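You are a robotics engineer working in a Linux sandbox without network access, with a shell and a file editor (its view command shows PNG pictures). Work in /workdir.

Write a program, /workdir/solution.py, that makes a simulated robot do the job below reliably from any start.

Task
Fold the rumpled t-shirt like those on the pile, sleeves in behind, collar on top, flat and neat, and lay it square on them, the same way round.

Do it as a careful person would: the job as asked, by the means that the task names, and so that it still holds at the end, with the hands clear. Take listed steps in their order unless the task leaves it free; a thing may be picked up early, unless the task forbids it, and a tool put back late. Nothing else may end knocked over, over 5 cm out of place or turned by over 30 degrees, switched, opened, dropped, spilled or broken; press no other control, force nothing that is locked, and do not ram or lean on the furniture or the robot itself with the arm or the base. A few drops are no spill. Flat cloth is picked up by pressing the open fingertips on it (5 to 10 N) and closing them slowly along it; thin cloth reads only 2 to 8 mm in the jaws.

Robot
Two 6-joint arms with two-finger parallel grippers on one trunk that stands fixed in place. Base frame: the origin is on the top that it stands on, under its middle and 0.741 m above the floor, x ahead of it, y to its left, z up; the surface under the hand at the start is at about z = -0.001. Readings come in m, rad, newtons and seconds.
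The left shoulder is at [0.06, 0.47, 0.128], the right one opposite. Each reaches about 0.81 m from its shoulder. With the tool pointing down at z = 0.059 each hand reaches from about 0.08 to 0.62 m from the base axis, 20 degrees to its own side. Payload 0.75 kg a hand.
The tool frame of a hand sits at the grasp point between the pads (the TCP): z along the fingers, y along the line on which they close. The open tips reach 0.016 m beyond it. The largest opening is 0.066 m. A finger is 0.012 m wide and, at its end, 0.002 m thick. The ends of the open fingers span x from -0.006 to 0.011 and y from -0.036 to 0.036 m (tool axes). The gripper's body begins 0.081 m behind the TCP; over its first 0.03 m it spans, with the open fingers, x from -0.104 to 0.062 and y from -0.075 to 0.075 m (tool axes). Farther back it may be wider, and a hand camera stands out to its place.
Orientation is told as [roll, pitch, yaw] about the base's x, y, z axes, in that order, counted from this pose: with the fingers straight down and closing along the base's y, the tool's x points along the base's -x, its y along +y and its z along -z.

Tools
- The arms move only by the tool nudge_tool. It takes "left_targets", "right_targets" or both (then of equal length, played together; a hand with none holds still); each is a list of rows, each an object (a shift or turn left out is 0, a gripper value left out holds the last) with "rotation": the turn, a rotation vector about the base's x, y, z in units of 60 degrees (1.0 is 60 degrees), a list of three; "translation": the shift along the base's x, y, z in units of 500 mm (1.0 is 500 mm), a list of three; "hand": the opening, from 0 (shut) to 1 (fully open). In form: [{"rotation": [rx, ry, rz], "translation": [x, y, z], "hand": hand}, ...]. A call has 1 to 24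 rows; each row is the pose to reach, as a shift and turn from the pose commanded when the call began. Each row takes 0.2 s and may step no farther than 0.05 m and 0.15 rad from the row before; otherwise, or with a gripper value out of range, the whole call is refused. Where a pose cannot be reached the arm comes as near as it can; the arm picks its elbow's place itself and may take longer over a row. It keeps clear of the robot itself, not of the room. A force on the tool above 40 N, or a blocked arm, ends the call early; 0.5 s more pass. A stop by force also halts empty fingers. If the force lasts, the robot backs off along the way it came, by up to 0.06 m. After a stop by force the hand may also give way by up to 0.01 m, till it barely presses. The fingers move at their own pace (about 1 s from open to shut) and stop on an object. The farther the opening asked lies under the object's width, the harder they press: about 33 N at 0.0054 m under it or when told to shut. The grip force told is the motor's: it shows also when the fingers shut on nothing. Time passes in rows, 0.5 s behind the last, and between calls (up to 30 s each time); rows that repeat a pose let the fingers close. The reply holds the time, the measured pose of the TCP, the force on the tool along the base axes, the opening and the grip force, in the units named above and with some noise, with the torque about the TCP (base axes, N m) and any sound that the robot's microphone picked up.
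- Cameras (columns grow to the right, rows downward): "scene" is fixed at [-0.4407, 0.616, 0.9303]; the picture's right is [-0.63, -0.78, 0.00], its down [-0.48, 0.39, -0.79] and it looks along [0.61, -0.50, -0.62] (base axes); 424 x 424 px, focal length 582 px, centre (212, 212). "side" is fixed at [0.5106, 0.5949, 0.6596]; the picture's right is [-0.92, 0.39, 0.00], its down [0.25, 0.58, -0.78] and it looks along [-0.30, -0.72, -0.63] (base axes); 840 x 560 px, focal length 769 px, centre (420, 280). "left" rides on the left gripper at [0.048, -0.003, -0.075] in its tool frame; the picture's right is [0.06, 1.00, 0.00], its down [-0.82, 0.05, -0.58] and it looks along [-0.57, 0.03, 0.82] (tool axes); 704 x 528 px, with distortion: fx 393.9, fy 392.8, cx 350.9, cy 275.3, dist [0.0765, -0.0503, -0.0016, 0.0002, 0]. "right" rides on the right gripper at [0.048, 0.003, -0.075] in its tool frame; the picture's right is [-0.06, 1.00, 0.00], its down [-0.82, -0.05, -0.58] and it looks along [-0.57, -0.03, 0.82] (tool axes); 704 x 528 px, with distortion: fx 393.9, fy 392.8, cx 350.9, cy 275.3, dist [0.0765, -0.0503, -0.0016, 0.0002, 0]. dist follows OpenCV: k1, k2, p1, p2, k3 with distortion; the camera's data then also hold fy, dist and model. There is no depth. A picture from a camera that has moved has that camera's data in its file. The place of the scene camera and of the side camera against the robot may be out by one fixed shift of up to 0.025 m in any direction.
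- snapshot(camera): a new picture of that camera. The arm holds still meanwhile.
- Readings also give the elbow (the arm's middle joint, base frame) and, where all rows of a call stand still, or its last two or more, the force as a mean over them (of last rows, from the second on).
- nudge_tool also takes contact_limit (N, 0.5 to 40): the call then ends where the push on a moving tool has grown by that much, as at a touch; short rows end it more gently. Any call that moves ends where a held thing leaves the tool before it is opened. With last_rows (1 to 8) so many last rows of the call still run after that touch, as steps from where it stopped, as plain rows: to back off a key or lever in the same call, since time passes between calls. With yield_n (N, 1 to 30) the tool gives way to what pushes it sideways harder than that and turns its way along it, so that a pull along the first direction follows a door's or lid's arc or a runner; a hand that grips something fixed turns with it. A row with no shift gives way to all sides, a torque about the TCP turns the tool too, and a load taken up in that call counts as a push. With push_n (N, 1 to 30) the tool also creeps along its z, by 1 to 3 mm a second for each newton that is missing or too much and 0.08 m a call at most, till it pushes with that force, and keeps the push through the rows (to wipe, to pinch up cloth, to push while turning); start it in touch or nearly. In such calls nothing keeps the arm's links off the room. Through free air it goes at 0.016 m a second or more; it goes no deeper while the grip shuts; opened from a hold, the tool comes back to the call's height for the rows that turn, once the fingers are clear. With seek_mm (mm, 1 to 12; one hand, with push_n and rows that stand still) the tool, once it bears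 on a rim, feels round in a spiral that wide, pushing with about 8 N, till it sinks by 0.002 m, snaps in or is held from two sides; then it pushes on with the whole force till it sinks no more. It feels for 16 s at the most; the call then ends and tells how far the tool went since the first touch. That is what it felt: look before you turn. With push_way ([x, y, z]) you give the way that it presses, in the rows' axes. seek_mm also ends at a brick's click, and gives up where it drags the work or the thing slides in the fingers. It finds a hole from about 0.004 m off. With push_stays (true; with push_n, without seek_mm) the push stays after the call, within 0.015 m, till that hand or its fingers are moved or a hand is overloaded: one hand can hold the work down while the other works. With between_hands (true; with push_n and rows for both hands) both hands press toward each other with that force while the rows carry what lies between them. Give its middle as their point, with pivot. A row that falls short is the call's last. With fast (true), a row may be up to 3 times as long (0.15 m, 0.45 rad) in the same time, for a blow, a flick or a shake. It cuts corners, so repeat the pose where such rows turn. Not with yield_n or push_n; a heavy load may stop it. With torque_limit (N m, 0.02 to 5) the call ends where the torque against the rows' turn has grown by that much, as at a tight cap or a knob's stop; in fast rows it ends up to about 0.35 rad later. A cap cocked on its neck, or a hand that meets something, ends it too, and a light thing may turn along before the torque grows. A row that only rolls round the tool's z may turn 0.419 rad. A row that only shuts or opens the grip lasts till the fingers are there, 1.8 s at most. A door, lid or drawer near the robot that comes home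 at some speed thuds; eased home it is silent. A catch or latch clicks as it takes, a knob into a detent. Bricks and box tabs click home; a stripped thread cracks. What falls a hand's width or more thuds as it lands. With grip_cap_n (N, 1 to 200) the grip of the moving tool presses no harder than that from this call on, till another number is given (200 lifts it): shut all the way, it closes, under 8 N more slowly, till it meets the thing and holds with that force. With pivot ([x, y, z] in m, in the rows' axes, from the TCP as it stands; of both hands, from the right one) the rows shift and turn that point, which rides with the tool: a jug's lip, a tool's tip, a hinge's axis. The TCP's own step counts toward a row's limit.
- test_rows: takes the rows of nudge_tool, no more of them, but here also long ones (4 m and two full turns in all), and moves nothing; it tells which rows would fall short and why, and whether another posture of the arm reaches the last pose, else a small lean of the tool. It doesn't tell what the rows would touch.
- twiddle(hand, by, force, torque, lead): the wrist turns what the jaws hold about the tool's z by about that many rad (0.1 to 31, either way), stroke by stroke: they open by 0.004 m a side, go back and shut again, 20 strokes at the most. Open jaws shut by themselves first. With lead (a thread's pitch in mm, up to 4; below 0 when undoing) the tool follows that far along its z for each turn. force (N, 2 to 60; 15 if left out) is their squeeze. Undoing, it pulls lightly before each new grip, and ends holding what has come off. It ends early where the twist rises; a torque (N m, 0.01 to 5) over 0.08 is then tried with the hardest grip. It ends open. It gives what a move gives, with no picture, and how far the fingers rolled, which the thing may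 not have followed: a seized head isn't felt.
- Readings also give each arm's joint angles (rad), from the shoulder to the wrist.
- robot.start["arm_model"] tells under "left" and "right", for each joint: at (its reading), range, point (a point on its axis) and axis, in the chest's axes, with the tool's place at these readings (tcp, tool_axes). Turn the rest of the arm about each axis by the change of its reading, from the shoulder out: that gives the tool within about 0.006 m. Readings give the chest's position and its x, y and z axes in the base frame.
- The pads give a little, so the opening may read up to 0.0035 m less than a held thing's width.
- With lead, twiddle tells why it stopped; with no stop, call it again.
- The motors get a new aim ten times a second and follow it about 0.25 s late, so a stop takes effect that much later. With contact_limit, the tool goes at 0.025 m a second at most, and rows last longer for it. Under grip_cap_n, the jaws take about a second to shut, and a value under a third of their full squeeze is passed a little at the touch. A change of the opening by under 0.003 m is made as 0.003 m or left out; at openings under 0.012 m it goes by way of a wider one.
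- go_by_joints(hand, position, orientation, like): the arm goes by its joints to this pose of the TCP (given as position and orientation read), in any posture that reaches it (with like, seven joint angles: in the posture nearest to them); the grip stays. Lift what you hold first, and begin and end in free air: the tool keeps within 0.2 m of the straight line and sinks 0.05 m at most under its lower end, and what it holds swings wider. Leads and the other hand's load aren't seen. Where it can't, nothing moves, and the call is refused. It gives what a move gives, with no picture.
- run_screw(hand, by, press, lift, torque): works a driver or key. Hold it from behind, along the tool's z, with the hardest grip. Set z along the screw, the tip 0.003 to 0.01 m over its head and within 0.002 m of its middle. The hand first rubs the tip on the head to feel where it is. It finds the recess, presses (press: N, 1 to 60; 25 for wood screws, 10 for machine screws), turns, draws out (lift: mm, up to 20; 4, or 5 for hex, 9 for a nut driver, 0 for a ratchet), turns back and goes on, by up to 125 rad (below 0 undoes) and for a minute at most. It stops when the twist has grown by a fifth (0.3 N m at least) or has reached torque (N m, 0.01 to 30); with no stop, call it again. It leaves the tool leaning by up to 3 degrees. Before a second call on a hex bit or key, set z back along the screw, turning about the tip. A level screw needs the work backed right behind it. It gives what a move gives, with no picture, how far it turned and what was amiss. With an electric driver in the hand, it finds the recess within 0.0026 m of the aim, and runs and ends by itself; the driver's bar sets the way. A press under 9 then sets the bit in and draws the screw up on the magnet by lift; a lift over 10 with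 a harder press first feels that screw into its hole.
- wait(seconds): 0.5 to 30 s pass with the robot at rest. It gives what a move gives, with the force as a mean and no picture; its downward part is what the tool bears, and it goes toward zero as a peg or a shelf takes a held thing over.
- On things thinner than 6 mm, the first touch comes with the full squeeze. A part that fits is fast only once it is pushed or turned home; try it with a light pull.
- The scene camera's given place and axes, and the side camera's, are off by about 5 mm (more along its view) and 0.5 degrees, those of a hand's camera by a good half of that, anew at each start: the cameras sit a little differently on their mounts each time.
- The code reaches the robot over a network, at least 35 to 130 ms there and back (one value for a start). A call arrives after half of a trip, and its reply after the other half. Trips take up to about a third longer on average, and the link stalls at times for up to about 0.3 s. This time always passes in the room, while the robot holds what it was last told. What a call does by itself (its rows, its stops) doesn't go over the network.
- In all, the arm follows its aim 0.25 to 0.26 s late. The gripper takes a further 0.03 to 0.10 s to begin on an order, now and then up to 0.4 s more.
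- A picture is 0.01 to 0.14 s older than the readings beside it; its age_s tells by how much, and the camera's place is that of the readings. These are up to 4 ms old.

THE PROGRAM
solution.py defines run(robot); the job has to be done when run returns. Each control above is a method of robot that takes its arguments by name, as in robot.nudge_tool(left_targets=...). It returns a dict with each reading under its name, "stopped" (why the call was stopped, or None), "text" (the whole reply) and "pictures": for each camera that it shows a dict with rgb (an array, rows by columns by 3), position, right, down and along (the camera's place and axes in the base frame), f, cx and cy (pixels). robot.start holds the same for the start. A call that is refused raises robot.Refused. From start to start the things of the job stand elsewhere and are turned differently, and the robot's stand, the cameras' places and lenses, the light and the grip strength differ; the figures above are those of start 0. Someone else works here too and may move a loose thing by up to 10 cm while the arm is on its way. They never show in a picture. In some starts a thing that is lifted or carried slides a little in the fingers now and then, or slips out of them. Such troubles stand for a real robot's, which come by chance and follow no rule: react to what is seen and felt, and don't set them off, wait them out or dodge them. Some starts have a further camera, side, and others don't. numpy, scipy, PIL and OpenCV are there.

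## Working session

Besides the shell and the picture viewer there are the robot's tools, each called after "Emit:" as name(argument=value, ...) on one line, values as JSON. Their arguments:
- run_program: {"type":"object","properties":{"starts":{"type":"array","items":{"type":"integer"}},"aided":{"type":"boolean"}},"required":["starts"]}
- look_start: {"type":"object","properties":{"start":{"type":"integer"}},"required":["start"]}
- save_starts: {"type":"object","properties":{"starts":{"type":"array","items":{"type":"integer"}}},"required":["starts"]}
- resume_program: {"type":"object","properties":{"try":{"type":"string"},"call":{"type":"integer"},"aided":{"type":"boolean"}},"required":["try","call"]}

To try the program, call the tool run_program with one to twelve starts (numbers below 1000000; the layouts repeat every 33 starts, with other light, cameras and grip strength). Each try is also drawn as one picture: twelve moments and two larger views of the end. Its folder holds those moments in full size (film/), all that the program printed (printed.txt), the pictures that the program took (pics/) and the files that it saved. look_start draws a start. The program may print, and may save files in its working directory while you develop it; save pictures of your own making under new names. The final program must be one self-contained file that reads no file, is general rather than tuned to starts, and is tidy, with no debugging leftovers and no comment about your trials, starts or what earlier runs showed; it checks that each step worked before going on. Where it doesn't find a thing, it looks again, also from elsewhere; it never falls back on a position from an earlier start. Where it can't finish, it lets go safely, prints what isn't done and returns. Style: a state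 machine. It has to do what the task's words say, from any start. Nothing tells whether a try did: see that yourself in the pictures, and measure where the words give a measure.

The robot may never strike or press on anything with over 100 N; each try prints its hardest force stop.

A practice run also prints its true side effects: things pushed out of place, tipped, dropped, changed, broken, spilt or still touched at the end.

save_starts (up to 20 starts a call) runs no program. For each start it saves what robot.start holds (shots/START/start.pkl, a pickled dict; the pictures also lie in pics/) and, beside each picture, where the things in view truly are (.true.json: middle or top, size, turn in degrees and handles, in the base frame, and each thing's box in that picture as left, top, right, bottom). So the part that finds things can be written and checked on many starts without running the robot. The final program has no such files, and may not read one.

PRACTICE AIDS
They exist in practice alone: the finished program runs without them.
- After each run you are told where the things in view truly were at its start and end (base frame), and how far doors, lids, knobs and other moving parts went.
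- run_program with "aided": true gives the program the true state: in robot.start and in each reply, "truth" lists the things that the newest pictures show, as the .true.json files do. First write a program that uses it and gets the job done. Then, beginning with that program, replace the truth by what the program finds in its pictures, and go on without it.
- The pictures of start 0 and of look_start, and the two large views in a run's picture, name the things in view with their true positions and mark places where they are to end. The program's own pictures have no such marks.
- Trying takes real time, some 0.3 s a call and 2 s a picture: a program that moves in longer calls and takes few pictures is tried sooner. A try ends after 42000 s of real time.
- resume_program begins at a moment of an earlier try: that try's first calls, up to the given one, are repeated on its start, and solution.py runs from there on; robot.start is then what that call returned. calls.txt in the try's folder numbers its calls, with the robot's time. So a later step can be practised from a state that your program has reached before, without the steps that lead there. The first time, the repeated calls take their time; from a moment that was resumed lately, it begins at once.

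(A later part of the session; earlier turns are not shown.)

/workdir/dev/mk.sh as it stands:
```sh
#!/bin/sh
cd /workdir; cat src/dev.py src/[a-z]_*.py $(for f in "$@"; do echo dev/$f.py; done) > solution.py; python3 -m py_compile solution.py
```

```bash
cd /workdir && cat src/dev.py src/i_job.py
```

```text
import os
os.environ['OPENBLAS_NUM_THREADS'] = '1'
import pickle, time, numpy as np
np.set_printoptions(precision=3, suppress=True, linewidth=200)
class DEV:
    t0 = time.time(); n = 0; truth = None; k = 0; quiet = False
    @staticmethod
    def log(*a):
        if DEV.quiet: return
        if os.environ.get('OFFLINE'): return print(*a)
        with open('log.txt', 'a') as f: print(f'[{time.time()-DEV.t0:.0f} c{DEV.n}]', *a, file=f)
    @staticmethod
    def call(rig, batch, options):
        r = rig.reply
        extra = [l for l in r['text'].split('\n') if not l.startswith(('left', 'right', 'chest', 'time_s'))]
        with open('moves.txt', 'a') as f:
            print(f'[{time.time()-DEV.t0:.0f} c{DEV.n}] t', r['time_s'], len(next(iter(batch.values()))), options, *[f"| {a.name[0]} {a.commanded[0]} err {np.round(1e3*(np.array(r[a.name+'_position'])-a.commanded[0]))} F {r[a.name+'_wrist_force']} op {a.hand:.2f} {r[a.name+'_opening']} {r[a.name+'_finger_force']}" for a in batch], *extra, file=f)
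    @staticmethod
    def save(name, obj):
        if os.environ.get('OFFLINE'): return
        with open(name + '.pkl', 'wb') as f: pickle.dump(obj, f)
    @staticmethod
    def views(views):
        import cv2
        return [({k: (cv2.imencode('.png', v)[1] if k == 'rgb' else v) for k, v in w.picture.items()}, w.arm.name, w.joints, w.arm.offsets, w.arm.mount) for w in views]
    @staticmethod
    def shots(rig, arms):
        for a in arms: rig.robot.snapshot(camera=a if isinstance(a, str) else a.name)
    @staticmethod
    def hover(now, before, changed):
        import cv2
        t = (now.seen * (2.0 * now.red - 1))[10:-10, 10:-10].astype('f4'); s = cv2.matchTemplate((2.0 * before - 1).astype('f4'), t, cv2.TM_CCORR)
        s -= 6 * np.hypot(*(np.indices(s.shape) - 10)); DEV.log('hover shift mm', 2 * (np.array(np.unravel_index(s.argmax(), s.shape)) - 10), 'changed cm2', changed.sum() * 0.04)
    @staticmethod
    def mark(rig, tag, views=None, **more):
        DEV.k += 1
        st = dict(n=DEV.n, tag=tag, room=rig.room.__dict__ | {'pile': rig.room.pile and rig.room.pile.__dict__}, arms=[a.__dict__ for a in rig.arms], reply={k: v for k, v in rig.reply.items() if k != 'pictures'}, truth=DEV.truth, views=views and DEV.views(views), **more)
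        DEV.save(f'st{DEV.k:02d}', st); DEV.log('MARK', DEV.k, tag, 't', rig.reply['time_s'])
    @staticmethod
    def restore(rig, st):
        rig.room.__dict__.update(st['room']); p = Packet.__new__(Packet); p.__dict__.update(st['room']['pile']); rig.room.pile = p
        for a, d in zip(rig.arms, st['arms']): a.__dict__.update(d)
        rig.reply = st['reply']; DEV.truth = st['truth']; DEV.n = st['n']
        import cv2
        return [View(dict(p, rgb=cv2.imdecode(p['rgb'], 1)), rig.arms[n == 'right'], q) for p, n, q, _, _ in st['views'] or []]
    @staticmethod
    def resume(rig):
        import glob
        if not rig.robot.start['time_s']: return None, None
        for f in sorted(glob.glob('/workdir/runs/*_start' + os.getcwd().split('_start')[-1].split('_')[0] + '/st*.pkl'))[::-1]:
            st = pickle.load(open(f, 'rb'))
            if abs(st['reply']['time_s'] - rig.robot.start['time_s']) < 0.15:
                DEV.k = int(f[-6:-4]); V = DEV.restore(rig, st); DEV.log('resumed', f); return V, st
        raise RuntimeError('no state at %s' % rig.robot.start['time_s'])
    stop_at = None; max_moves = 14
    @staticmethod
    def job(j): return dict(memory=dict(j.memory.__dict__, site=j.memory.site and j.memory.site.__dict__), height=j.sight.height, **{k: getattr(j, k) for k in ('moves', 'hangs')})
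    @staticmethod
    def adopt(j, V, st):
        d = dict(st['job']); j.memory.__dict__.update(d.pop('memory')); h = d.pop('height'); j.__dict__.update(d); j.rate_sites()
        if st['tag'] == 'end': return j.check_pile
        j.sight = Sight(V, j.room, h); m = j.memory
        if m.collar_way is not None: m.site = Frame(**m.site) if m.site else Folded(j.sight, m.collar_way).frame
        return j.judge
    @staticmethod
    def first_state(j):
        V, st = DEV.resume(j)
        return st and DEV.adopt(j, V, st)
    @staticmethod
    def enough(j): return j.moves > DEV.max_moves
    @staticmethod
    def plan(plan, cost):
        DEV.log('plan', round(cost, 2), plan and [(r.arm.name, round(float(r.cost), 2), r.hold.track[0, :2], r.hold.track[-1, :2], len(r.joints)) for r in plan])
        if os.environ.get('OFFLINE') and plan: DEV.last = plan; raise StopAsyncIteration
        if plan: DEV.save(f'plan{DEV.k:02d}', [(r.arm.name, r.hold.inward, r.hold.track, r.joints) for r in plan])
    class Spy:
        def __init__(s, robot):
            s._r = robot; s.start = robot.start; s.Refused = robot.Refused; s._see(robot.start)
        def _see(s, r):
            for t in r.get('truth') or []:
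                if t['name'] == 'red t-shirt': DEV.truth = t
        def __getattr__(s, k):
            def f(**kw):
                r = getattr(s._r, k)(**kw); DEV.n += 1; s._see(r); return r
            return f
    @staticmethod
    def guard(f):
        def g(robot):
            try: f(DEV.Spy(robot))
            except Exception:
                import traceback; DEV.log('CRASH', traceback.format_exc()); print('CRASH')
        return g
# ---------------------------------------------------------------- the job

MAX_MOVES = 45
BOWS = (0.0, 0.07, 0.14)
# A fold comes to lie this much farther in than the line about which the hand swings.
CREASE_SLIP = 0.008


class Memory:
    """What is known of the shirt from the last moves."""

    def __init__(self):
        self.ends = None          # two spots about which it lies
        self.held = []            # where its corners were let go, each with the sleeve that it is taken for (1: left)
        self.lowest = None        # where its lowest point came to lie, if it hung by an unknown spot
        self.spreads = 0          # moves with both hands since it was last hung up
        self.flap_on_top = False  # whether the part above the sleeves has fallen on top, where it hides the print
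        self.collar_way = None    # the direction of the collar, once it is doubled
        self.site = None          # where it is to be folded
        self.relays = 0           # how often it was lifted and laid again since it was doubled
        self.tugs = []            # the sleeves that were pulled since it was last laid
        self.folded_sides = []


class Job(Eyes):
    """The state machine. Each state returns the next one, or None at the end."""

    def __init__(self, robot):
        super().__init__(robot)
        self.memory = Memory()
        self.sites = self.sight = self.match = self.fold = None
        self.side = 1
        self.moves = self.hangs = 0
        self.doubted = False
        self.chance = np.random.default_rng(0)

    def work(self):
        state = self.find_things
        state = DEV.first_state(self) or state  #DEV
        while state is not None:
            DEV.log('STATE', state.__name__)  #DEV
            try:
                state = state()
            except Trouble as trouble:
                DEV.log('TROUBLE', trouble)  #DEV
                self.moves += 1
                state = self.recover
            if self.moves > MAX_MOVES or DEV.enough(self):
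                print("Not done")
                return

    # -------- states that look

    def find_things(self):
        views = self.survey()
        if self.room.pile is None:
            raise Trouble("the pile is not to be seen")
        self.rate_sites()
        self.memory.ends = Sight(views, self.room).ends()
        return self.inspect

    def rate_sites(self):
        self.sites = Sites(self.arms, self.room)
        # The hands never change sides, so the way that the pile's collar points settles who takes which side.
        self.side = 1 if self.room.pile.up[0] < 0 else -1

    def inspect(self):
        memory = self.memory
        ends, memory.ends = memory.ends or self.find_shirt(), None
        self.sight = self.look(ends, 0.005 + 0.004 * len(memory.folded_sides))
        memory.ends = self.sight.ends()
        DEV.mark(self, 'inspect', self.sight.views, job=DEV.job(self))  #DEV
        return self.judge

    def judge(self):
        if self.memory.collar_way is None:
            return self.judge_open
        self.fold = Folded(self.sight, self.memory.collar_way)
        self.memory.collar_way = self.fold.frame.up
        return self.judge_sides if self.memory.folded_sides else self.judge_half

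    def judge_open(self):
        memory, match = self.memory, Match(self.sight)
        self.match = match
        DEV.log('match', round(match.score * 1e4), round(match.lead * 1e4), round(match.cover, 2), round(match.spill, 3), match.face_up, [s is not None for s in match.sleeves + match.waist])  #DEV
        match.face_up |= memory.flap_on_top and self.sight.print_area < 1e-4
        if match.spill < 0.03 and match.cover > 0.42 and match.lead > 0.005:
            if all(grip is not None for grip in match.waist):
                return self.halve if match.face_up else self.turn_over
            if match.face_up and match.lead > 0.01 and all(match.sleeves) and memory.spreads < 4:
                return self.straighten
        if memory.lowest is not None:
            return self.hang_by_lowest
        return self.spread if memory.held and memory.spreads < 3 else self.hang

    def judge_half(self):
        fold, memory = self.fold, self.memory
        collar = [fold.length_at(s * 0.045) for s in (1, -1)]
        slack = max(fold.slack(s) for s in (1, -1))
        DEV.log('half', np.array([fold.width, *collar]), *[fold.frame.local(fold.sleeve(s).tip) for s in (1, -1)])  #DEV
        if abs(fold.width - 2 * ARMPIT[0]) > 0.03 or max(collar) > PACKET_LENGTH + 0.022:
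            return self.start_over
        if min(collar) < PACKET_LENGTH - 0.017:
            return self.relay
        if slack < (0.012, 0.013, 0.016, 0.02, 0.025)[len(memory.tugs)]:
            return self.fold_side
        return self.tug if len(memory.tugs) < 4 else self.relay

    def judge_sides(self):
        fold, sides = self.fold, self.memory.folded_sides
        edges = np.array([[fold.edge_at(s, v) for v in (0.03, 0.07, 0.11, 0.15, 0.18)] for s in (1, -1)])
        DEV.log('sides', np.array([fold.width, fold.length]), *edges)  #DEV
        if len(sides) == 1:
            return self.fold_side if 0.21 < fold.width < 0.28 else self.start_over
        return self.stack if abs(edges.max(1).sum() - PACKET_WIDTH) < 0.03 else self.start_over

    def check_pile(self):
        views = self.look_at_pile()
        DEV.mark(self, 'end', views, job=DEV.job(self))  #DEV
        return None

    # -------- states that move the shirt

    def start_over(self):
        self.memory = Memory()
        return self.hang

    def hang(self):
        """Lift the shirt by the corner that looks most like a sleeve's tip; a guess that failed once is not trusted."""
        sight, luck = self.sight, 0.004 * min(self.hangs, 3) + 0.02 * (self.misses // 2)
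        return self.hang_by(sorted(sight.corners, key=lambda corner: luck * self.chance.random() + min(
            sight.flap_bend(corner), 0.0003 * (corner.angle - 60))), None if self.hangs else 1)

    def hang_by_lowest(self):
        """Whatever the shirt hung by, its lowest point was a true corner."""
        return self.hang_by(sorted(self.sight.corners, key=lambda corner: norm(corner.tip - self.memory.lowest)), 1)

    def hang_by(self, corners, sleeve):
        for corner in corners[:4]:
            site = self.perform(({arm: hanging(corner, self.sight.centre, site, bow)}, site, cost + 3 * bow)
                                for bow in BOWS[:2] for arm in self.arms
                                for site, cost in self.sites.for_strip(arm.side, -self.side * (sleeve or 1)))
            if site:
                self.hangs += 1
                self.note_strip(site, sleeve)
                return self.inspect
        raise Trouble("no corner of the shirt is in reach")

    def note_strip(self, site, sleeve):
        self.memory = Memory()
        self.memory.ends = [site(0, 0.12), site(0, 0.37)]
        if sleeve:
            self.memory.held = [(site.origin, sleeve)]
        else:
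            self.memory.lowest = site(0, 1.3 * DIAGONAL)

    def spread(self):
        """Stretch the shirt between a corner that was held and a far one."""
        memory, sight = self.memory, self.sight
        leads = [(sight.corner_near(place, 0.06), sleeve) for place, sleeve in memory.held]
        pairs = [(lead, sleeve, other) for lead, sleeve in leads if lead for other in sight.corners
                 if norm(other.tip - lead.tip) > 0.3 and all(norm(other.tip - place) > 0.05 for place, _ in memory.held)]

        def promise(pair):
            lead, sleeve, other = pair
            line = other.tip - lead.tip
            beside_collar = len(leads) == 1 and sleeve * line @ across(sight.centre - lead.tip) > 0
            return min(norm(line), 0.45) - 0.001 * other.angle + 0.02 * beside_collar

        for lead, sleeve, other in sorted(pairs, key=promise, reverse=True)[:3]:
            distance = norm(lead.grip - other.grip)
            if distance > 0.34 and self.spread_by([lead, other][::sleeve], np.clip(distance + 0.015, 0.4, 0.48)):
                return self.inspect
        return self.hang

    def spread_by(self, sleeves, width):
        """Lay the shirt by the corners taken for its left and its right sleeve, as seen from the front."""
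        corners, memory = sleeves[::-self.side], self.memory
        site = self.perform((dict(zip(self.arms, spreading(corners, width, self.sight.centre, site, self.side, bow))),
                             site, cost + 3 * bow) for bow in BOWS for site, cost in self.sites.for_spread(self.side))
        if site:
            trailing = (self.sight.outline - sleeves[0].grip) @ across(unit(sleeves[0].grip - sleeves[1].grip))
            if trailing.min() < -0.05:
                memory.flap_on_top = 0.06 < trailing.max() < 0.14 and trailing.min() < -0.16
            memory.held = [(site(-s * (width / 2 + 0.01), 0), s) for s in (1, -1)]
            memory.ends = [site(s * 0.12, 0.12) for s in (1, -1)]
            memory.spreads += 1
        return site

    def straighten(self):
        """The shirt lies open but askew: lay it again by its sleeves."""
        return self.inspect if self.spread_by(self.match.sleeves, SPAN) else self.hang

    def turn_over(self):
        """The shirt lies open on its face, or out of reach: hang it by a sleeve."""
        for corner, sleeve in zip(self.match.sleeves[::1 if self.match.face_up else -1], (1, -1)):
            if corner:
                return self.hang_by([corner] + self.sight.corners, sleeve)
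        return self.hang

    def halve(self):
        return self.double(np.array(self.match.waist[::-self.side]), 0.0) or self.turn_over

    def relay(self):
        """Let the doubled shirt hang once more, so that its collar and sleeves fall out."""
        self.memory.relays += 1
        if self.memory.relays > 2:
            return self.start_over
        grips = np.array([self.fold.frame(s * self.side * (self.fold.width / 2 - 0.014), 0.01) for s in (1, -1)])
        return self.double(grips, -0.2) or self.start_over

    def double(self, grips, tilt):
        """Lay the shirt doubled; if it can be done, a little aside from its site, to leave room for the first tug."""
        def options():
            for bow in BOWS:
                for site, cost in self.folding_sites(self.sites):
                    away = -np.sign(site.local(self.room.pile.centre)[0]) * across(site.up)
                    body = site(*spaced([(0.21, 0.11), (0.16, 0), (-0.16, 0), (-0.21, 0.11), (-0.16, 0.2), (0.16, 0.2)]).T)
                    aside = Frame(site.origin + self.sites.leeway(body, away, 0.035) * away, site.up)
                    yield dict(zip(self.arms, halving(grips, tilt, aside, self.side, bow))), site, cost + 3 * bow

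        site = self.perform(options())
        if site is None:
            return None
        self.memory.site, self.memory.collar_way, self.memory.tugs = site, site.up, []
        self.memory.ends = [site(s * 0.12, 0.11) for s in (1, -1)]
        return self.inspect

    @lru_cache(None)
    def folding_sites(self, sites):
        """The sites for folding, rated also by how well the packet can be taken from there to the pile."""
        rated = []
        for site, cost in sites.for_folding(self.side):
            holds = stacking(Frame(site(0, -0.015), site.up), (PACKET_WIDTH, PACKET_LENGTH), self.room.pile, self.side, 0.03, 0)
            rated.append((site, cost + 0.25 * min(effort(self.plan(dict(zip(self.arms, holds)))), 20)))
        return sorted(rated, key=lambda entry: entry[1])

    def tug(self):
        """Pull the sleeves in turn, beginning with the one that shows well and has room."""
        fold, memory = self.fold, self.memory
        shifts = {}
        for side in (1, -1):
            tip = fold.sleeve(side).tip
            u, v = fold.frame.local(tip)
            direction = unit(fold.frame(u, (v + FLAT_SLEEVE[1]) / 2) - fold.frame(0, 0.105))
            to_site = FLAT_SLEEVE[0] - side * memory.site.local(tip)[0]
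            wanted = np.clip(fold.slack(side) + 2 * fold.slack(-side) + 0.015, to_site, to_site + 0.04)
            shifts[side] = direction * self.sites.leeway(self.sight.outline, direction, np.clip(wanted, 0.02, 0.095))
        first = -memory.tugs[-1] if memory.tugs else max(shifts, key=lambda s: norm(shifts[s]) - 0.7 * fold.slack(s))
        for side in (first, -first):
            if norm(shifts[side]) > 0.012 and self.perform(
                    ({arm: tugging(fold.sleeve(side), shifts[side])}, True, 0) for arm in self.arms):
                memory.tugs.append(side)
                memory.ends = [end + 0.7 * shifts[side] for end in memory.ends]
                return self.inspect
        return self.relay

    def fold_side(self):
        fold, done = self.fold, self.memory.folded_sides
        sides, crease = (1, -1), PACKET_WIDTH / 2
        if done:
            sides, crease = [-done[0]], PACKET_WIDTH - np.mean([fold.edge_at(done[0], v) for v in (0.05, 0.1, 0.15)])
        side = self.perform(({arm: side_folding(fold, side, crease + CREASE_SLIP, len(done) + 1)}, side, 0)
                            for side in sides for arm in self.arms)
        if side is None:
            return self.start_over
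        done.append(side)
        self.memory.ends = [fold.frame(*spot) for spot in (((side * 0.05, 0.11), (-side * 0.13, 0.11)),
                                                          ((-side * 0.03, 0.04), (-side * 0.03, 0.18)))[len(done) - 1]]
        return self.inspect

    def stack(self):
        pile = find_pile(self.look_at_pile(), self.room.pile.top, self.room.pile)
        if pile is None:
            raise Trouble("the pile is not to be seen")
        self.room.pile = pile
        options = ((dict(zip(self.arms, stacking(self.fold.frame, (self.fold.width, self.fold.length), pile, self.side, bow, short))),
                    True, 3 * bow + (short / 0.012) ** 2) for short in (0, 0.012, 0.024, 0.036, 0.048) for bow in BOWS)
        return self.check_pile if self.perform(options, opening=0.03) else self.start_over

    def recover(self):
        """Put down what is still held, and look for the shirt anew."""
        self.let_go(self.arms)
        self.rest(self.arms)
        return self.inspect if self.sites else self.find_things

    # -------- one move

    def perform(self, options, opening=0.02):
        """Do the easiest of some (holds, result, cost). Returns its result, or None if none is in reach."""
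        plan, result, least = None, None, np.inf
        for holds, outcome, cost in options:
            candidate = self.plan(holds) if cost + 0.3 < least else None
            if cost + effort(candidate) < least:
                plan, result, least = candidate, outcome, cost + effort(candidate)
        DEV.plan(plan, least)  #DEV
        if plan is None:
            return None
        arms = [reach.arm for reach in plan]
        self.hover(plan)
        self.doubted = not all([self.still_lies(self.sight, reach) for reach in plan]) and not self.doubted
        if self.doubted:
            raise Trouble("the shirt has been moved")
        if not self.pinch(plan):
            raise Trouble("a pinch caught no cloth")
        if not self.carry(plan):
            self.memory = Memory()
            self.set_down(arms)
            raise Trouble("the cloth slipped, or an arm was stopped")
        self.let_go(arms, opening)
        self.rest(self.arms)
        self.moves += 1
        return result

    def set_down(self, arms):
        """Lay the shirt on the table with a hand that still has it."""
        holding = [arm for arm in arms if self.holding([arm]) and arm.pose[0][2] > 0.06]
        if not holding:
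            return
        arm = holding[0]
        self.let_go([self.other(arm)])
        self.rest([self.other(arm)])
        for site, _ in self.sites.for_strip(arm.side, -self.side):
            backwards = spaced([(*site(0, v), z) for v, z, _ in stroke(DIAGONAL - 0.01, 0.04, 0)[:SETTLING_ROWS - 2:-1]])
            plan = self.plan({arm: twisted(heading(site.up), backwards)})
            if plan:
                self.travel({arm: plan[0].joints[-1]}, hand=0.0)
                self.play({arm: [(q, 0.0) for q in plan[0].joints[:0:-1]]})
                self.note_strip(site, None)
                return


@DEV.guard  #DEV
def run(robot):
    Job(robot).work()
```

```bash
cd /workdir && sed -i 's/max_moves = 14/max_moves = 18/' src/dev.py && dev/mk.sh && cat src/a_base.py src/c_motion.py
```

```text
from functools import lru_cache

import cv2
import numpy as np
from scipy import ndimage
from scipy.optimize import least_squares
from scipy.spatial.transform import Rotation

cv2.setNumThreads(1)

# ---------------------------------------------------------------- geometry

UP = np.array([0.0, 0.0, 1.0])


def rot_about(k, angle):
    matrix = np.zeros(np.shape(angle) + (3, 3))
    i, j = (k + 1) % 3, (k + 2) % 3
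    matrix[..., k, k] = 1
    matrix[..., i, i] = matrix[..., j, j] = np.cos(angle)
    matrix[..., j, i] = np.sin(angle)
    matrix[..., i, j] = -matrix[..., j, i]
    return matrix


def rot_x(angle):
    return rot_about(0, angle)


def rot_y(angle):
    return rot_about(1, angle)


def rot_z(angle):
    return rot_about(2, angle)


def rot(vector):
    return Rotation.from_rotvec(vector).as_matrix()


def rotvec(matrix):
    return Rotation.from_matrix(matrix).as_rotvec()


def norm(v):
    return np.sqrt(np.einsum("...i,...i", v, v))


def unit(v):
    v = np.asarray(v, float)
    return v / (norm(v)[..., None] + 1e-12)


def heading(v):
    return np.arctan2(v[..., 1], v[..., 0])


def way(angle):
    return np.stack([np.cos(angle), np.sin(angle)], -1)


def across(v):
    return np.stack([-v[..., 1], v[..., 0]], -1)


def wrap(angle):
    return (angle + np.pi) % (2 * np.pi) - np.pi


def at(xy, z):
    xy = np.asarray(xy, float)
    return np.stack(np.broadcast_arrays(xy[..., 0], xy[..., 1], z), -1)


def tool_axes(yaw, lean=0.0):
    """Fingers down, closing across `yaw`, their tips swung towards `yaw` by `lean`."""
    return rot_z(yaw) @ rot_y(np.pi - lean)


class Frame:
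    """A place and a direction on the table, or arrays of them."""

    def __init__(self, origin, up):
        self.origin, self.up = np.asarray(origin, float), np.asarray(up, float)

    def __call__(self, u, v):
        return self.origin + np.asarray(u)[..., None] * across(self.up) + np.asarray(v)[..., None] * self.up

    def __getitem__(self, k):
        return Frame(self.origin[k], self.up[k])

    def local(self, xy):
        return (xy - self.origin) @ np.array([across(self.up), self.up]).T


# ---------------------------------------------------------------- the arms

UPPER_ARM, FOREARM, HAND, UPPER_ARM_BEND = 0.3059, 0.3, 0.1998, 0.1958
JOINT_LOW = np.array([-2.96, -1.73, 0.12, -2.0, 0.12, -2.9])
JOINT_HIGH = np.array([2.96, 1.16, 3.0, 2.0, 2.1, 2.9])
TIP = 0.016
FULL_REACH = 0.603
PUSH_DEPTH = 0.004
FULL_OPENING = 0.066
CAMERA_PLACE = np.array([0.048, 0.0, -0.075])
CAMERA_TILT = 0.61
ROW_STEP, ROW_TURN, MAX_ROWS = 0.048, 0.145, 24
# Spheres (x, y, z, radius) in tool axes that wrap the hand.
HAND_SPHERES = np.array([
    [0, 0, -0.035, 0.022], [0, 0.048, -0.1, 0.036], [0, -0.048, -0.1, 0.036],
    [-0.082, 0, -0.108, 0.038], [0.045, 0, -0.085, 0.022], [0, 0, -0.15, 0.04],
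    [0, 0, -0.2, 0.04]])
ARM_RADII = np.r_[HAND_SPHERES[:, 3], np.full(6, 0.036)]


def pose_of(reply, name):
    turn = Rotation.from_euler("xyz", reply[name + "_orientation"]).as_matrix()
    return np.array(reply[name + "_position"], float), turn @ tool_axes(0.0)


class Arm:
    """One arm. Joints and poses are the true ones: the readings plus the fitted offsets."""

    def __init__(self, name, side):
        self.name, self.side = name, side
        self.shoulder = np.array([0.06, 0.47 * side, 0.128])
        self.offsets = np.zeros(6)
        self.mount = np.zeros(6)
        self.joints = None
        self.commanded = None
        self.anchored = False
        self.hand = 1.0

    def read_joints(self, reply):
        q, s = reply[self.name + "_joint angles"], -self.side
        return np.array([s * q[0], q[1], q[3], s * q[4], q[5], s * q[6]])

    def links(self, q):
        waist, upper, bend, twist, tilt, roll = np.moveaxis(q, -1, 0)
        elbow = self.shoulder + UPPER_ARM * (rot_z(waist) @ rot_y(upper + UPPER_ARM_BEND))[..., 2]
        forearm = rot_z(waist) @ rot_y(upper + bend)
        return elbow, elbow + FOREARM * forearm[..., 2], forearm @ rot_z(twist) @ rot_y(tilt) @ rot_z(roll)

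    def forward(self, q):
        _, wrist, axes = self.links(q)
        return wrist + HAND * axes[..., 2], axes

    def solve(self, place, axes):
        """The joints for poses of the tool, and which of the poses are in reach."""
        wrist = place - HAND * axes[..., 2] - self.shoulder
        reach = np.clip(norm(wrist), 0.12, FULL_REACH)
        waist, slope = heading(wrist), np.arctan2(norm(wrist[..., :2]), wrist[..., 2])
        gap = UPPER_ARM ** 2 - FOREARM ** 2
        upper = slope - np.arccos((reach ** 2 + gap) / (2 * UPPER_ARM * reach)) - UPPER_ARM_BEND
        fore = slope + np.arccos((reach ** 2 - gap) / (2 * FOREARM * reach))
        m = rot_y(-fore) @ rot_z(-waist) @ axes
        q = np.stack([waist, upper, fore - upper, np.arctan2(m[..., 1, 2], m[..., 0, 2]),
                      np.arccos(np.clip(m[..., 2, 2], -1, 1)), np.arctan2(m[..., 2, 1], -m[..., 2, 0])], -1)
        return q, (reach == norm(wrist)) & (q > JOINT_LOW).all(-1) & (q < JOINT_HIGH).all(-1)

    def inverse(self, place, axes):
        q, reached = self.solve(place, axes)
        return q if reached else None

    def spheres(self, q):
        elbow, wrist, axes = self.links(q)
        hand = wrist[..., None, :] + (HAND_SPHERES[:, :3] + HAND * UP) @ np.swapaxes(axes, -1, -2)
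        forearm = elbow[..., None, :] + np.linspace(0, 0.85, 6)[:, None] * (wrist - elbow)[..., None, :]
        return np.concatenate([hand, forearm], -2)

    def bearing(self, xy):
        return heading(np.asarray(xy)[..., :2] - self.shoulder[:2])

    @property
    def pose(self):
        return self.forward(self.joints)


class Rig:
    """Both arms behind the robot's controls."""

    def __init__(self, robot):
        self.robot, self.reply = robot, robot.start
        self.left, self.right = Arm("left", 1), Arm("right", -1)
        self.arms = (self.left, self.right)
        for arm in self.arms:
            self.adopt_reading(arm)

    def adopt_reading(self, arm):
        arm.commanded = pose_of(self.reply, arm.name)
        arm.joints = arm.read_joints(self.reply) + arm.offsets

    def anchor(self, arm):
        """Command the present pose absolutely, so that the base of the relative rows is known."""
        place, axes = arm.commanded
        angles = Rotation.from_matrix(axes @ tool_axes(0.0).T).as_euler("xyz")
        try:
            self.reply = self.robot.go_by_joints(hand=arm.name, position=place.tolist(), orientation=angles.tolist())
        except self.robot.Refused:
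            return
        arm.anchored = True

    def measured(self, arm):
        return arm.forward(arm.read_joints(self.reply) + arm.offsets)

    def opening(self, arm):
        return self.reply[arm.name + "_opening"]

    def play(self, paths, fast=False, **options):
        """Run rows of (joints, opening) for each arm. Tells whether they ran to their end."""
        scale = 3.0 if fast else 1.0
        rows = {arm: [] for arm in paths}
        last = {arm: arm.commanded for arm in paths}
        for step in zip(*paths.values()):
            goals = {arm: arm.forward(q - arm.offsets) for arm, (q, _) in zip(paths, step)}
            shifts = {arm: (p - last[arm][0], rotvec(r @ last[arm][1].T)) for arm, (p, r) in goals.items()}
            parts = 1 + int(max(max(norm(d) / 0.0495, norm(t) / 0.149) for d, t in shifts.values()) / scale)
            for arm, (_, hand) in zip(paths, step):
                (p, r), (d, t) = last[arm], shifts[arm]
                rows[arm] += [(p + f * d, rot(f * t) @ r, hand) for f in np.arange(1, parts + 1) / parts]
            last = goals
        if fast:
            options["fast"] = True
        for end in reversed(range(len(next(iter(rows.values()))), 0, -MAX_ROWS)):
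            batch = {arm: rows[arm][max(end - MAX_ROWS, 0):end] for arm in rows}
            targets = {arm.name + "_targets": [
                {"translation": ((p - arm.commanded[0]) / 0.5).tolist(),
                 "rotation": (rotvec(r @ arm.commanded[1].T) / np.radians(60)).tolist(),
                 "hand": float(hand)} for p, r, hand in batch[arm]] for arm in batch}
            self.reply = self.robot.nudge_tool(**targets, **options)
            for arm in batch:
                arm.commanded, arm.hand = batch[arm][-1][:2], batch[arm][-1][2]
            DEV.call(self, batch, options)  #DEV
            if self.reply["stopped"]:
                for arm in batch:
                    self.adopt_reading(arm)
                return False
        for arm in paths:
            arm.joints = paths[arm][-1][0]
            if "push_n" in options:
                self.follow_creep(arm)
        return True

    def follow_creep(self, arm):
        """A push leaves the commanded pose a little under the surface that it met."""
        place, axes = arm.commanded
        place = at(place, pose_of(self.reply, arm.name)[0][2] - PUSH_DEPTH)
        arm.commanded, arm.anchored = (place, axes), False
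        arm.joints = arm.solve(place, axes)[0] + arm.offsets

    def snapshot(self, arm):
        picture = self.robot.snapshot(camera=arm.name)["pictures"][arm.name]
        return View(picture, arm, arm.read_joints(self.reply))


# ---------------------------------------------------------------- the room

POST_FOOT, POST_FOOT_HEIGHT, POST_POLE = 0.05, 0.12, 0.018
PLATE_FRONT, PLATE_INNER, PLATE_HEIGHT, TURRET = 0.168, 0.36, 0.008, 0.097
PILE_HEIGHT = 0.04


class Trouble(Exception):
    """A step cannot be done from here."""


class Room:
    """What the hands have to keep clear of, as far as it is known."""

    def __init__(self):
        self.table = -0.005
        self.edges = []
        self.walls = []
        self.pile = None

    def on_table(self, xy):
        return np.min([offset - xy @ normal for normal, offset in self.edges], 0)

    def off_plates(self, xy):
        excess = np.stack([abs(xy[..., 0]) - PLATE_FRONT, PLATE_INNER - abs(xy[..., 1])], -1)
        return norm(np.maximum(excess, 0)) + np.minimum(excess.max(-1), 0)

    def off_turrets(self, xy):
        return np.hypot(xy[..., 0] - 0.06, abs(xy[..., 1]) - 0.47) - TURRET

    def free(self, xy):
        """How far places on the table are from its edges and from all that stands on it."""
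        gaps = [self.on_table(xy), self.off_plates(xy), norm(xy) - POST_FOOT]
        return np.min(gaps + ([self.pile.outside(xy)] if self.pile else []), 0)

    def clearance(self, arm, q):
        return self.gap_to(arm.spheres(q))

    def gap_to(self, centres):
        xy, z = centres[..., :2], centres[..., 2]
        blocks = [(norm(xy) - POST_FOOT, POST_FOOT_HEIGHT), (self.off_turrets(xy), 0.16)]
        sunk = np.where(np.arange(len(ARM_RADII)) == 0, 0.02, 0.0)
        if self.pile is not None:
            blocks.append((self.pile.outside(xy), self.pile.top - sunk))
        gaps = [np.hypot(np.maximum(beside, 0), np.maximum(z - top, 0)) for beside, top in blocks]
        # The arms pass the post only on its front side.
        gaps += [np.hypot(np.maximum(xy[..., 0], 0), xy[..., 1]) - POST_POLE, z - self.table + 0.01 + sunk]
        gaps += [offset - xy @ normal - 0.01 for normal, offset in self.walls]
        return (np.min(gaps, 0) - ARM_RADII).min(-1)


def gap_between(a, b):
    """The least gap between two arms' spheres."""
    squares = (a * a).sum(-1)[..., None] + (b * b).sum(-1)[..., None, :] - 2 * a @ np.swapaxes(b, -1, -2)
    return (np.sqrt(abs(squares)) - ARM_RADII[:, None] - ARM_RADII).min((-1, -2))


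def eye_joints(arm, eye, target, top):
    """Joints that put the hand camera at `eye`, facing `target`, the picture's top towards `top`."""
    along = unit(np.asarray(target) - eye)
    right = unit(np.cross(along, at(way(top), 0)))
    axes = np.stack([np.cross(right, along), right, along], 1) @ rot_y(CAMERA_TILT)
    return arm.inverse(eye - axes @ CAMERA_PLACE, axes)


class Mover(Rig):
    """Moves of the empty hands."""

    def __init__(self, robot):
        super().__init__(robot)
        self.room = Room()

    def other(self, arm):
        return self.left if arm is self.right else self.right

    def rest_joints(self, arm):
        place = np.array([0.27, 0.38 * arm.side, 0.24])
        return arm.inverse(place, tool_axes(arm.bearing(place)))

    def sweep(self, start, goal):
        """Postures on the straight way through joint space."""
        shares = np.linspace(0, 1, 9)
        count = 1
        for arm in goal:
            poses = [arm.forward(start[arm] + f * (goal[arm] - start[arm])) for f in shares]
            for (p, r), (p2, r2) in zip(poses, poses[1:]):
                count = max(count, 8 * norm(p2 - p) / ROW_STEP, 8 * norm(rotvec(r2 @ r.T)) / ROW_TURN)
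        count = int(np.ceil(count))
        return [{arm: start[arm] + k / count * (goal[arm] - start[arm]) for arm in goal} for k in range(1, count + 1)]

    def margin(self, posture):
        """The least gap of the moving arms to the room and to each other."""
        left, right = (posture.get(arm, arm.joints) for arm in self.arms)
        return min(gap_between(self.left.spheres(left), self.right.spheres(right)),
                   *(self.room.clearance(arm, q) for arm, q in posture.items()))

    def travel(self, goal, hand=1.0):
        """Go to these joints through free air, by way of the rest posture if need be."""
        start = {arm: arm.joints for arm in goal}
        floor = {arm: min(arm.pose[0][2], arm.forward(goal[arm])[0][2], 0.12) - 0.02 for arm in goal}

        def safety(path):
            return min(min(self.margin(step), *(arm.forward(q)[0][2] - floor[arm] for arm, q in step.items()))
                       for step in path)

        needed = min(safety([start, goal]), 0.01) - 0.003
        path = self.sweep(start, goal)
        for share in (0.3, 0.6, 1.0):
            if safety(path) >= needed:
                break
            middle = {arm: (1 - share) * (start[arm] + goal[arm]) / 2 + share * self.rest_joints(arm) for arm in goal}
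            for arm in goal:
                middle[arm][5] = (start[arm][5] + goal[arm][5]) / 2
            path = max(path, self.sweep(start, middle) + self.sweep(middle, goal), key=safety)
        if not self.play({arm: [(step[arm], hand) for step in path] for arm in goal}):
            raise Trouble("an arm was stopped on its way")

    def rest(self, arms):
        goal = {arm: self.rest_joints(arm) for arm in arms if norm(arm.joints - self.rest_joints(arm)) > 0.1}
        if goal:
            self.travel(goal)
        for arm in arms:
            if not arm.anchored:
                self.anchor(arm)

    def touch_table(self, arm, xy):
        """Set the shut fingertips lightly on the table. Returns the joints' readings there."""
        axes = tool_axes(arm.bearing(xy))
        above, near = (arm.inverse(at(xy, self.room.table + z), axes) for z in (0.14, TIP + 0.022))
        self.travel({arm: above}, hand=0.0)
        self.play({arm: [(near, 0.0)]})
        self.play({arm: [(near, 0.0)] * 16}, push_n=4)
        joints = arm.read_joints(self.reply)
        self.play({arm: [(above, 0.0)]})
        return joints

    def vantage(self, arm, xy, height, turn):
        """Joints for a view of `xy` from as nearly above as can be; `turn` is the picture's top
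        counted from the arm's own direction."""
        bearing = arm.bearing(xy)
        for back in np.arange(0, 0.4, 0.04):
            eye = at(xy - back * way(bearing), height)
            for top in turn + np.array([0, 0.3, -0.3]):
                q = eye_joints(arm, eye, at(xy, 0), bearing + top)
                if q is not None and q[4] > 0.3 and self.room.clearance(arm, q) > 0.025:
                    return q
        return None
```

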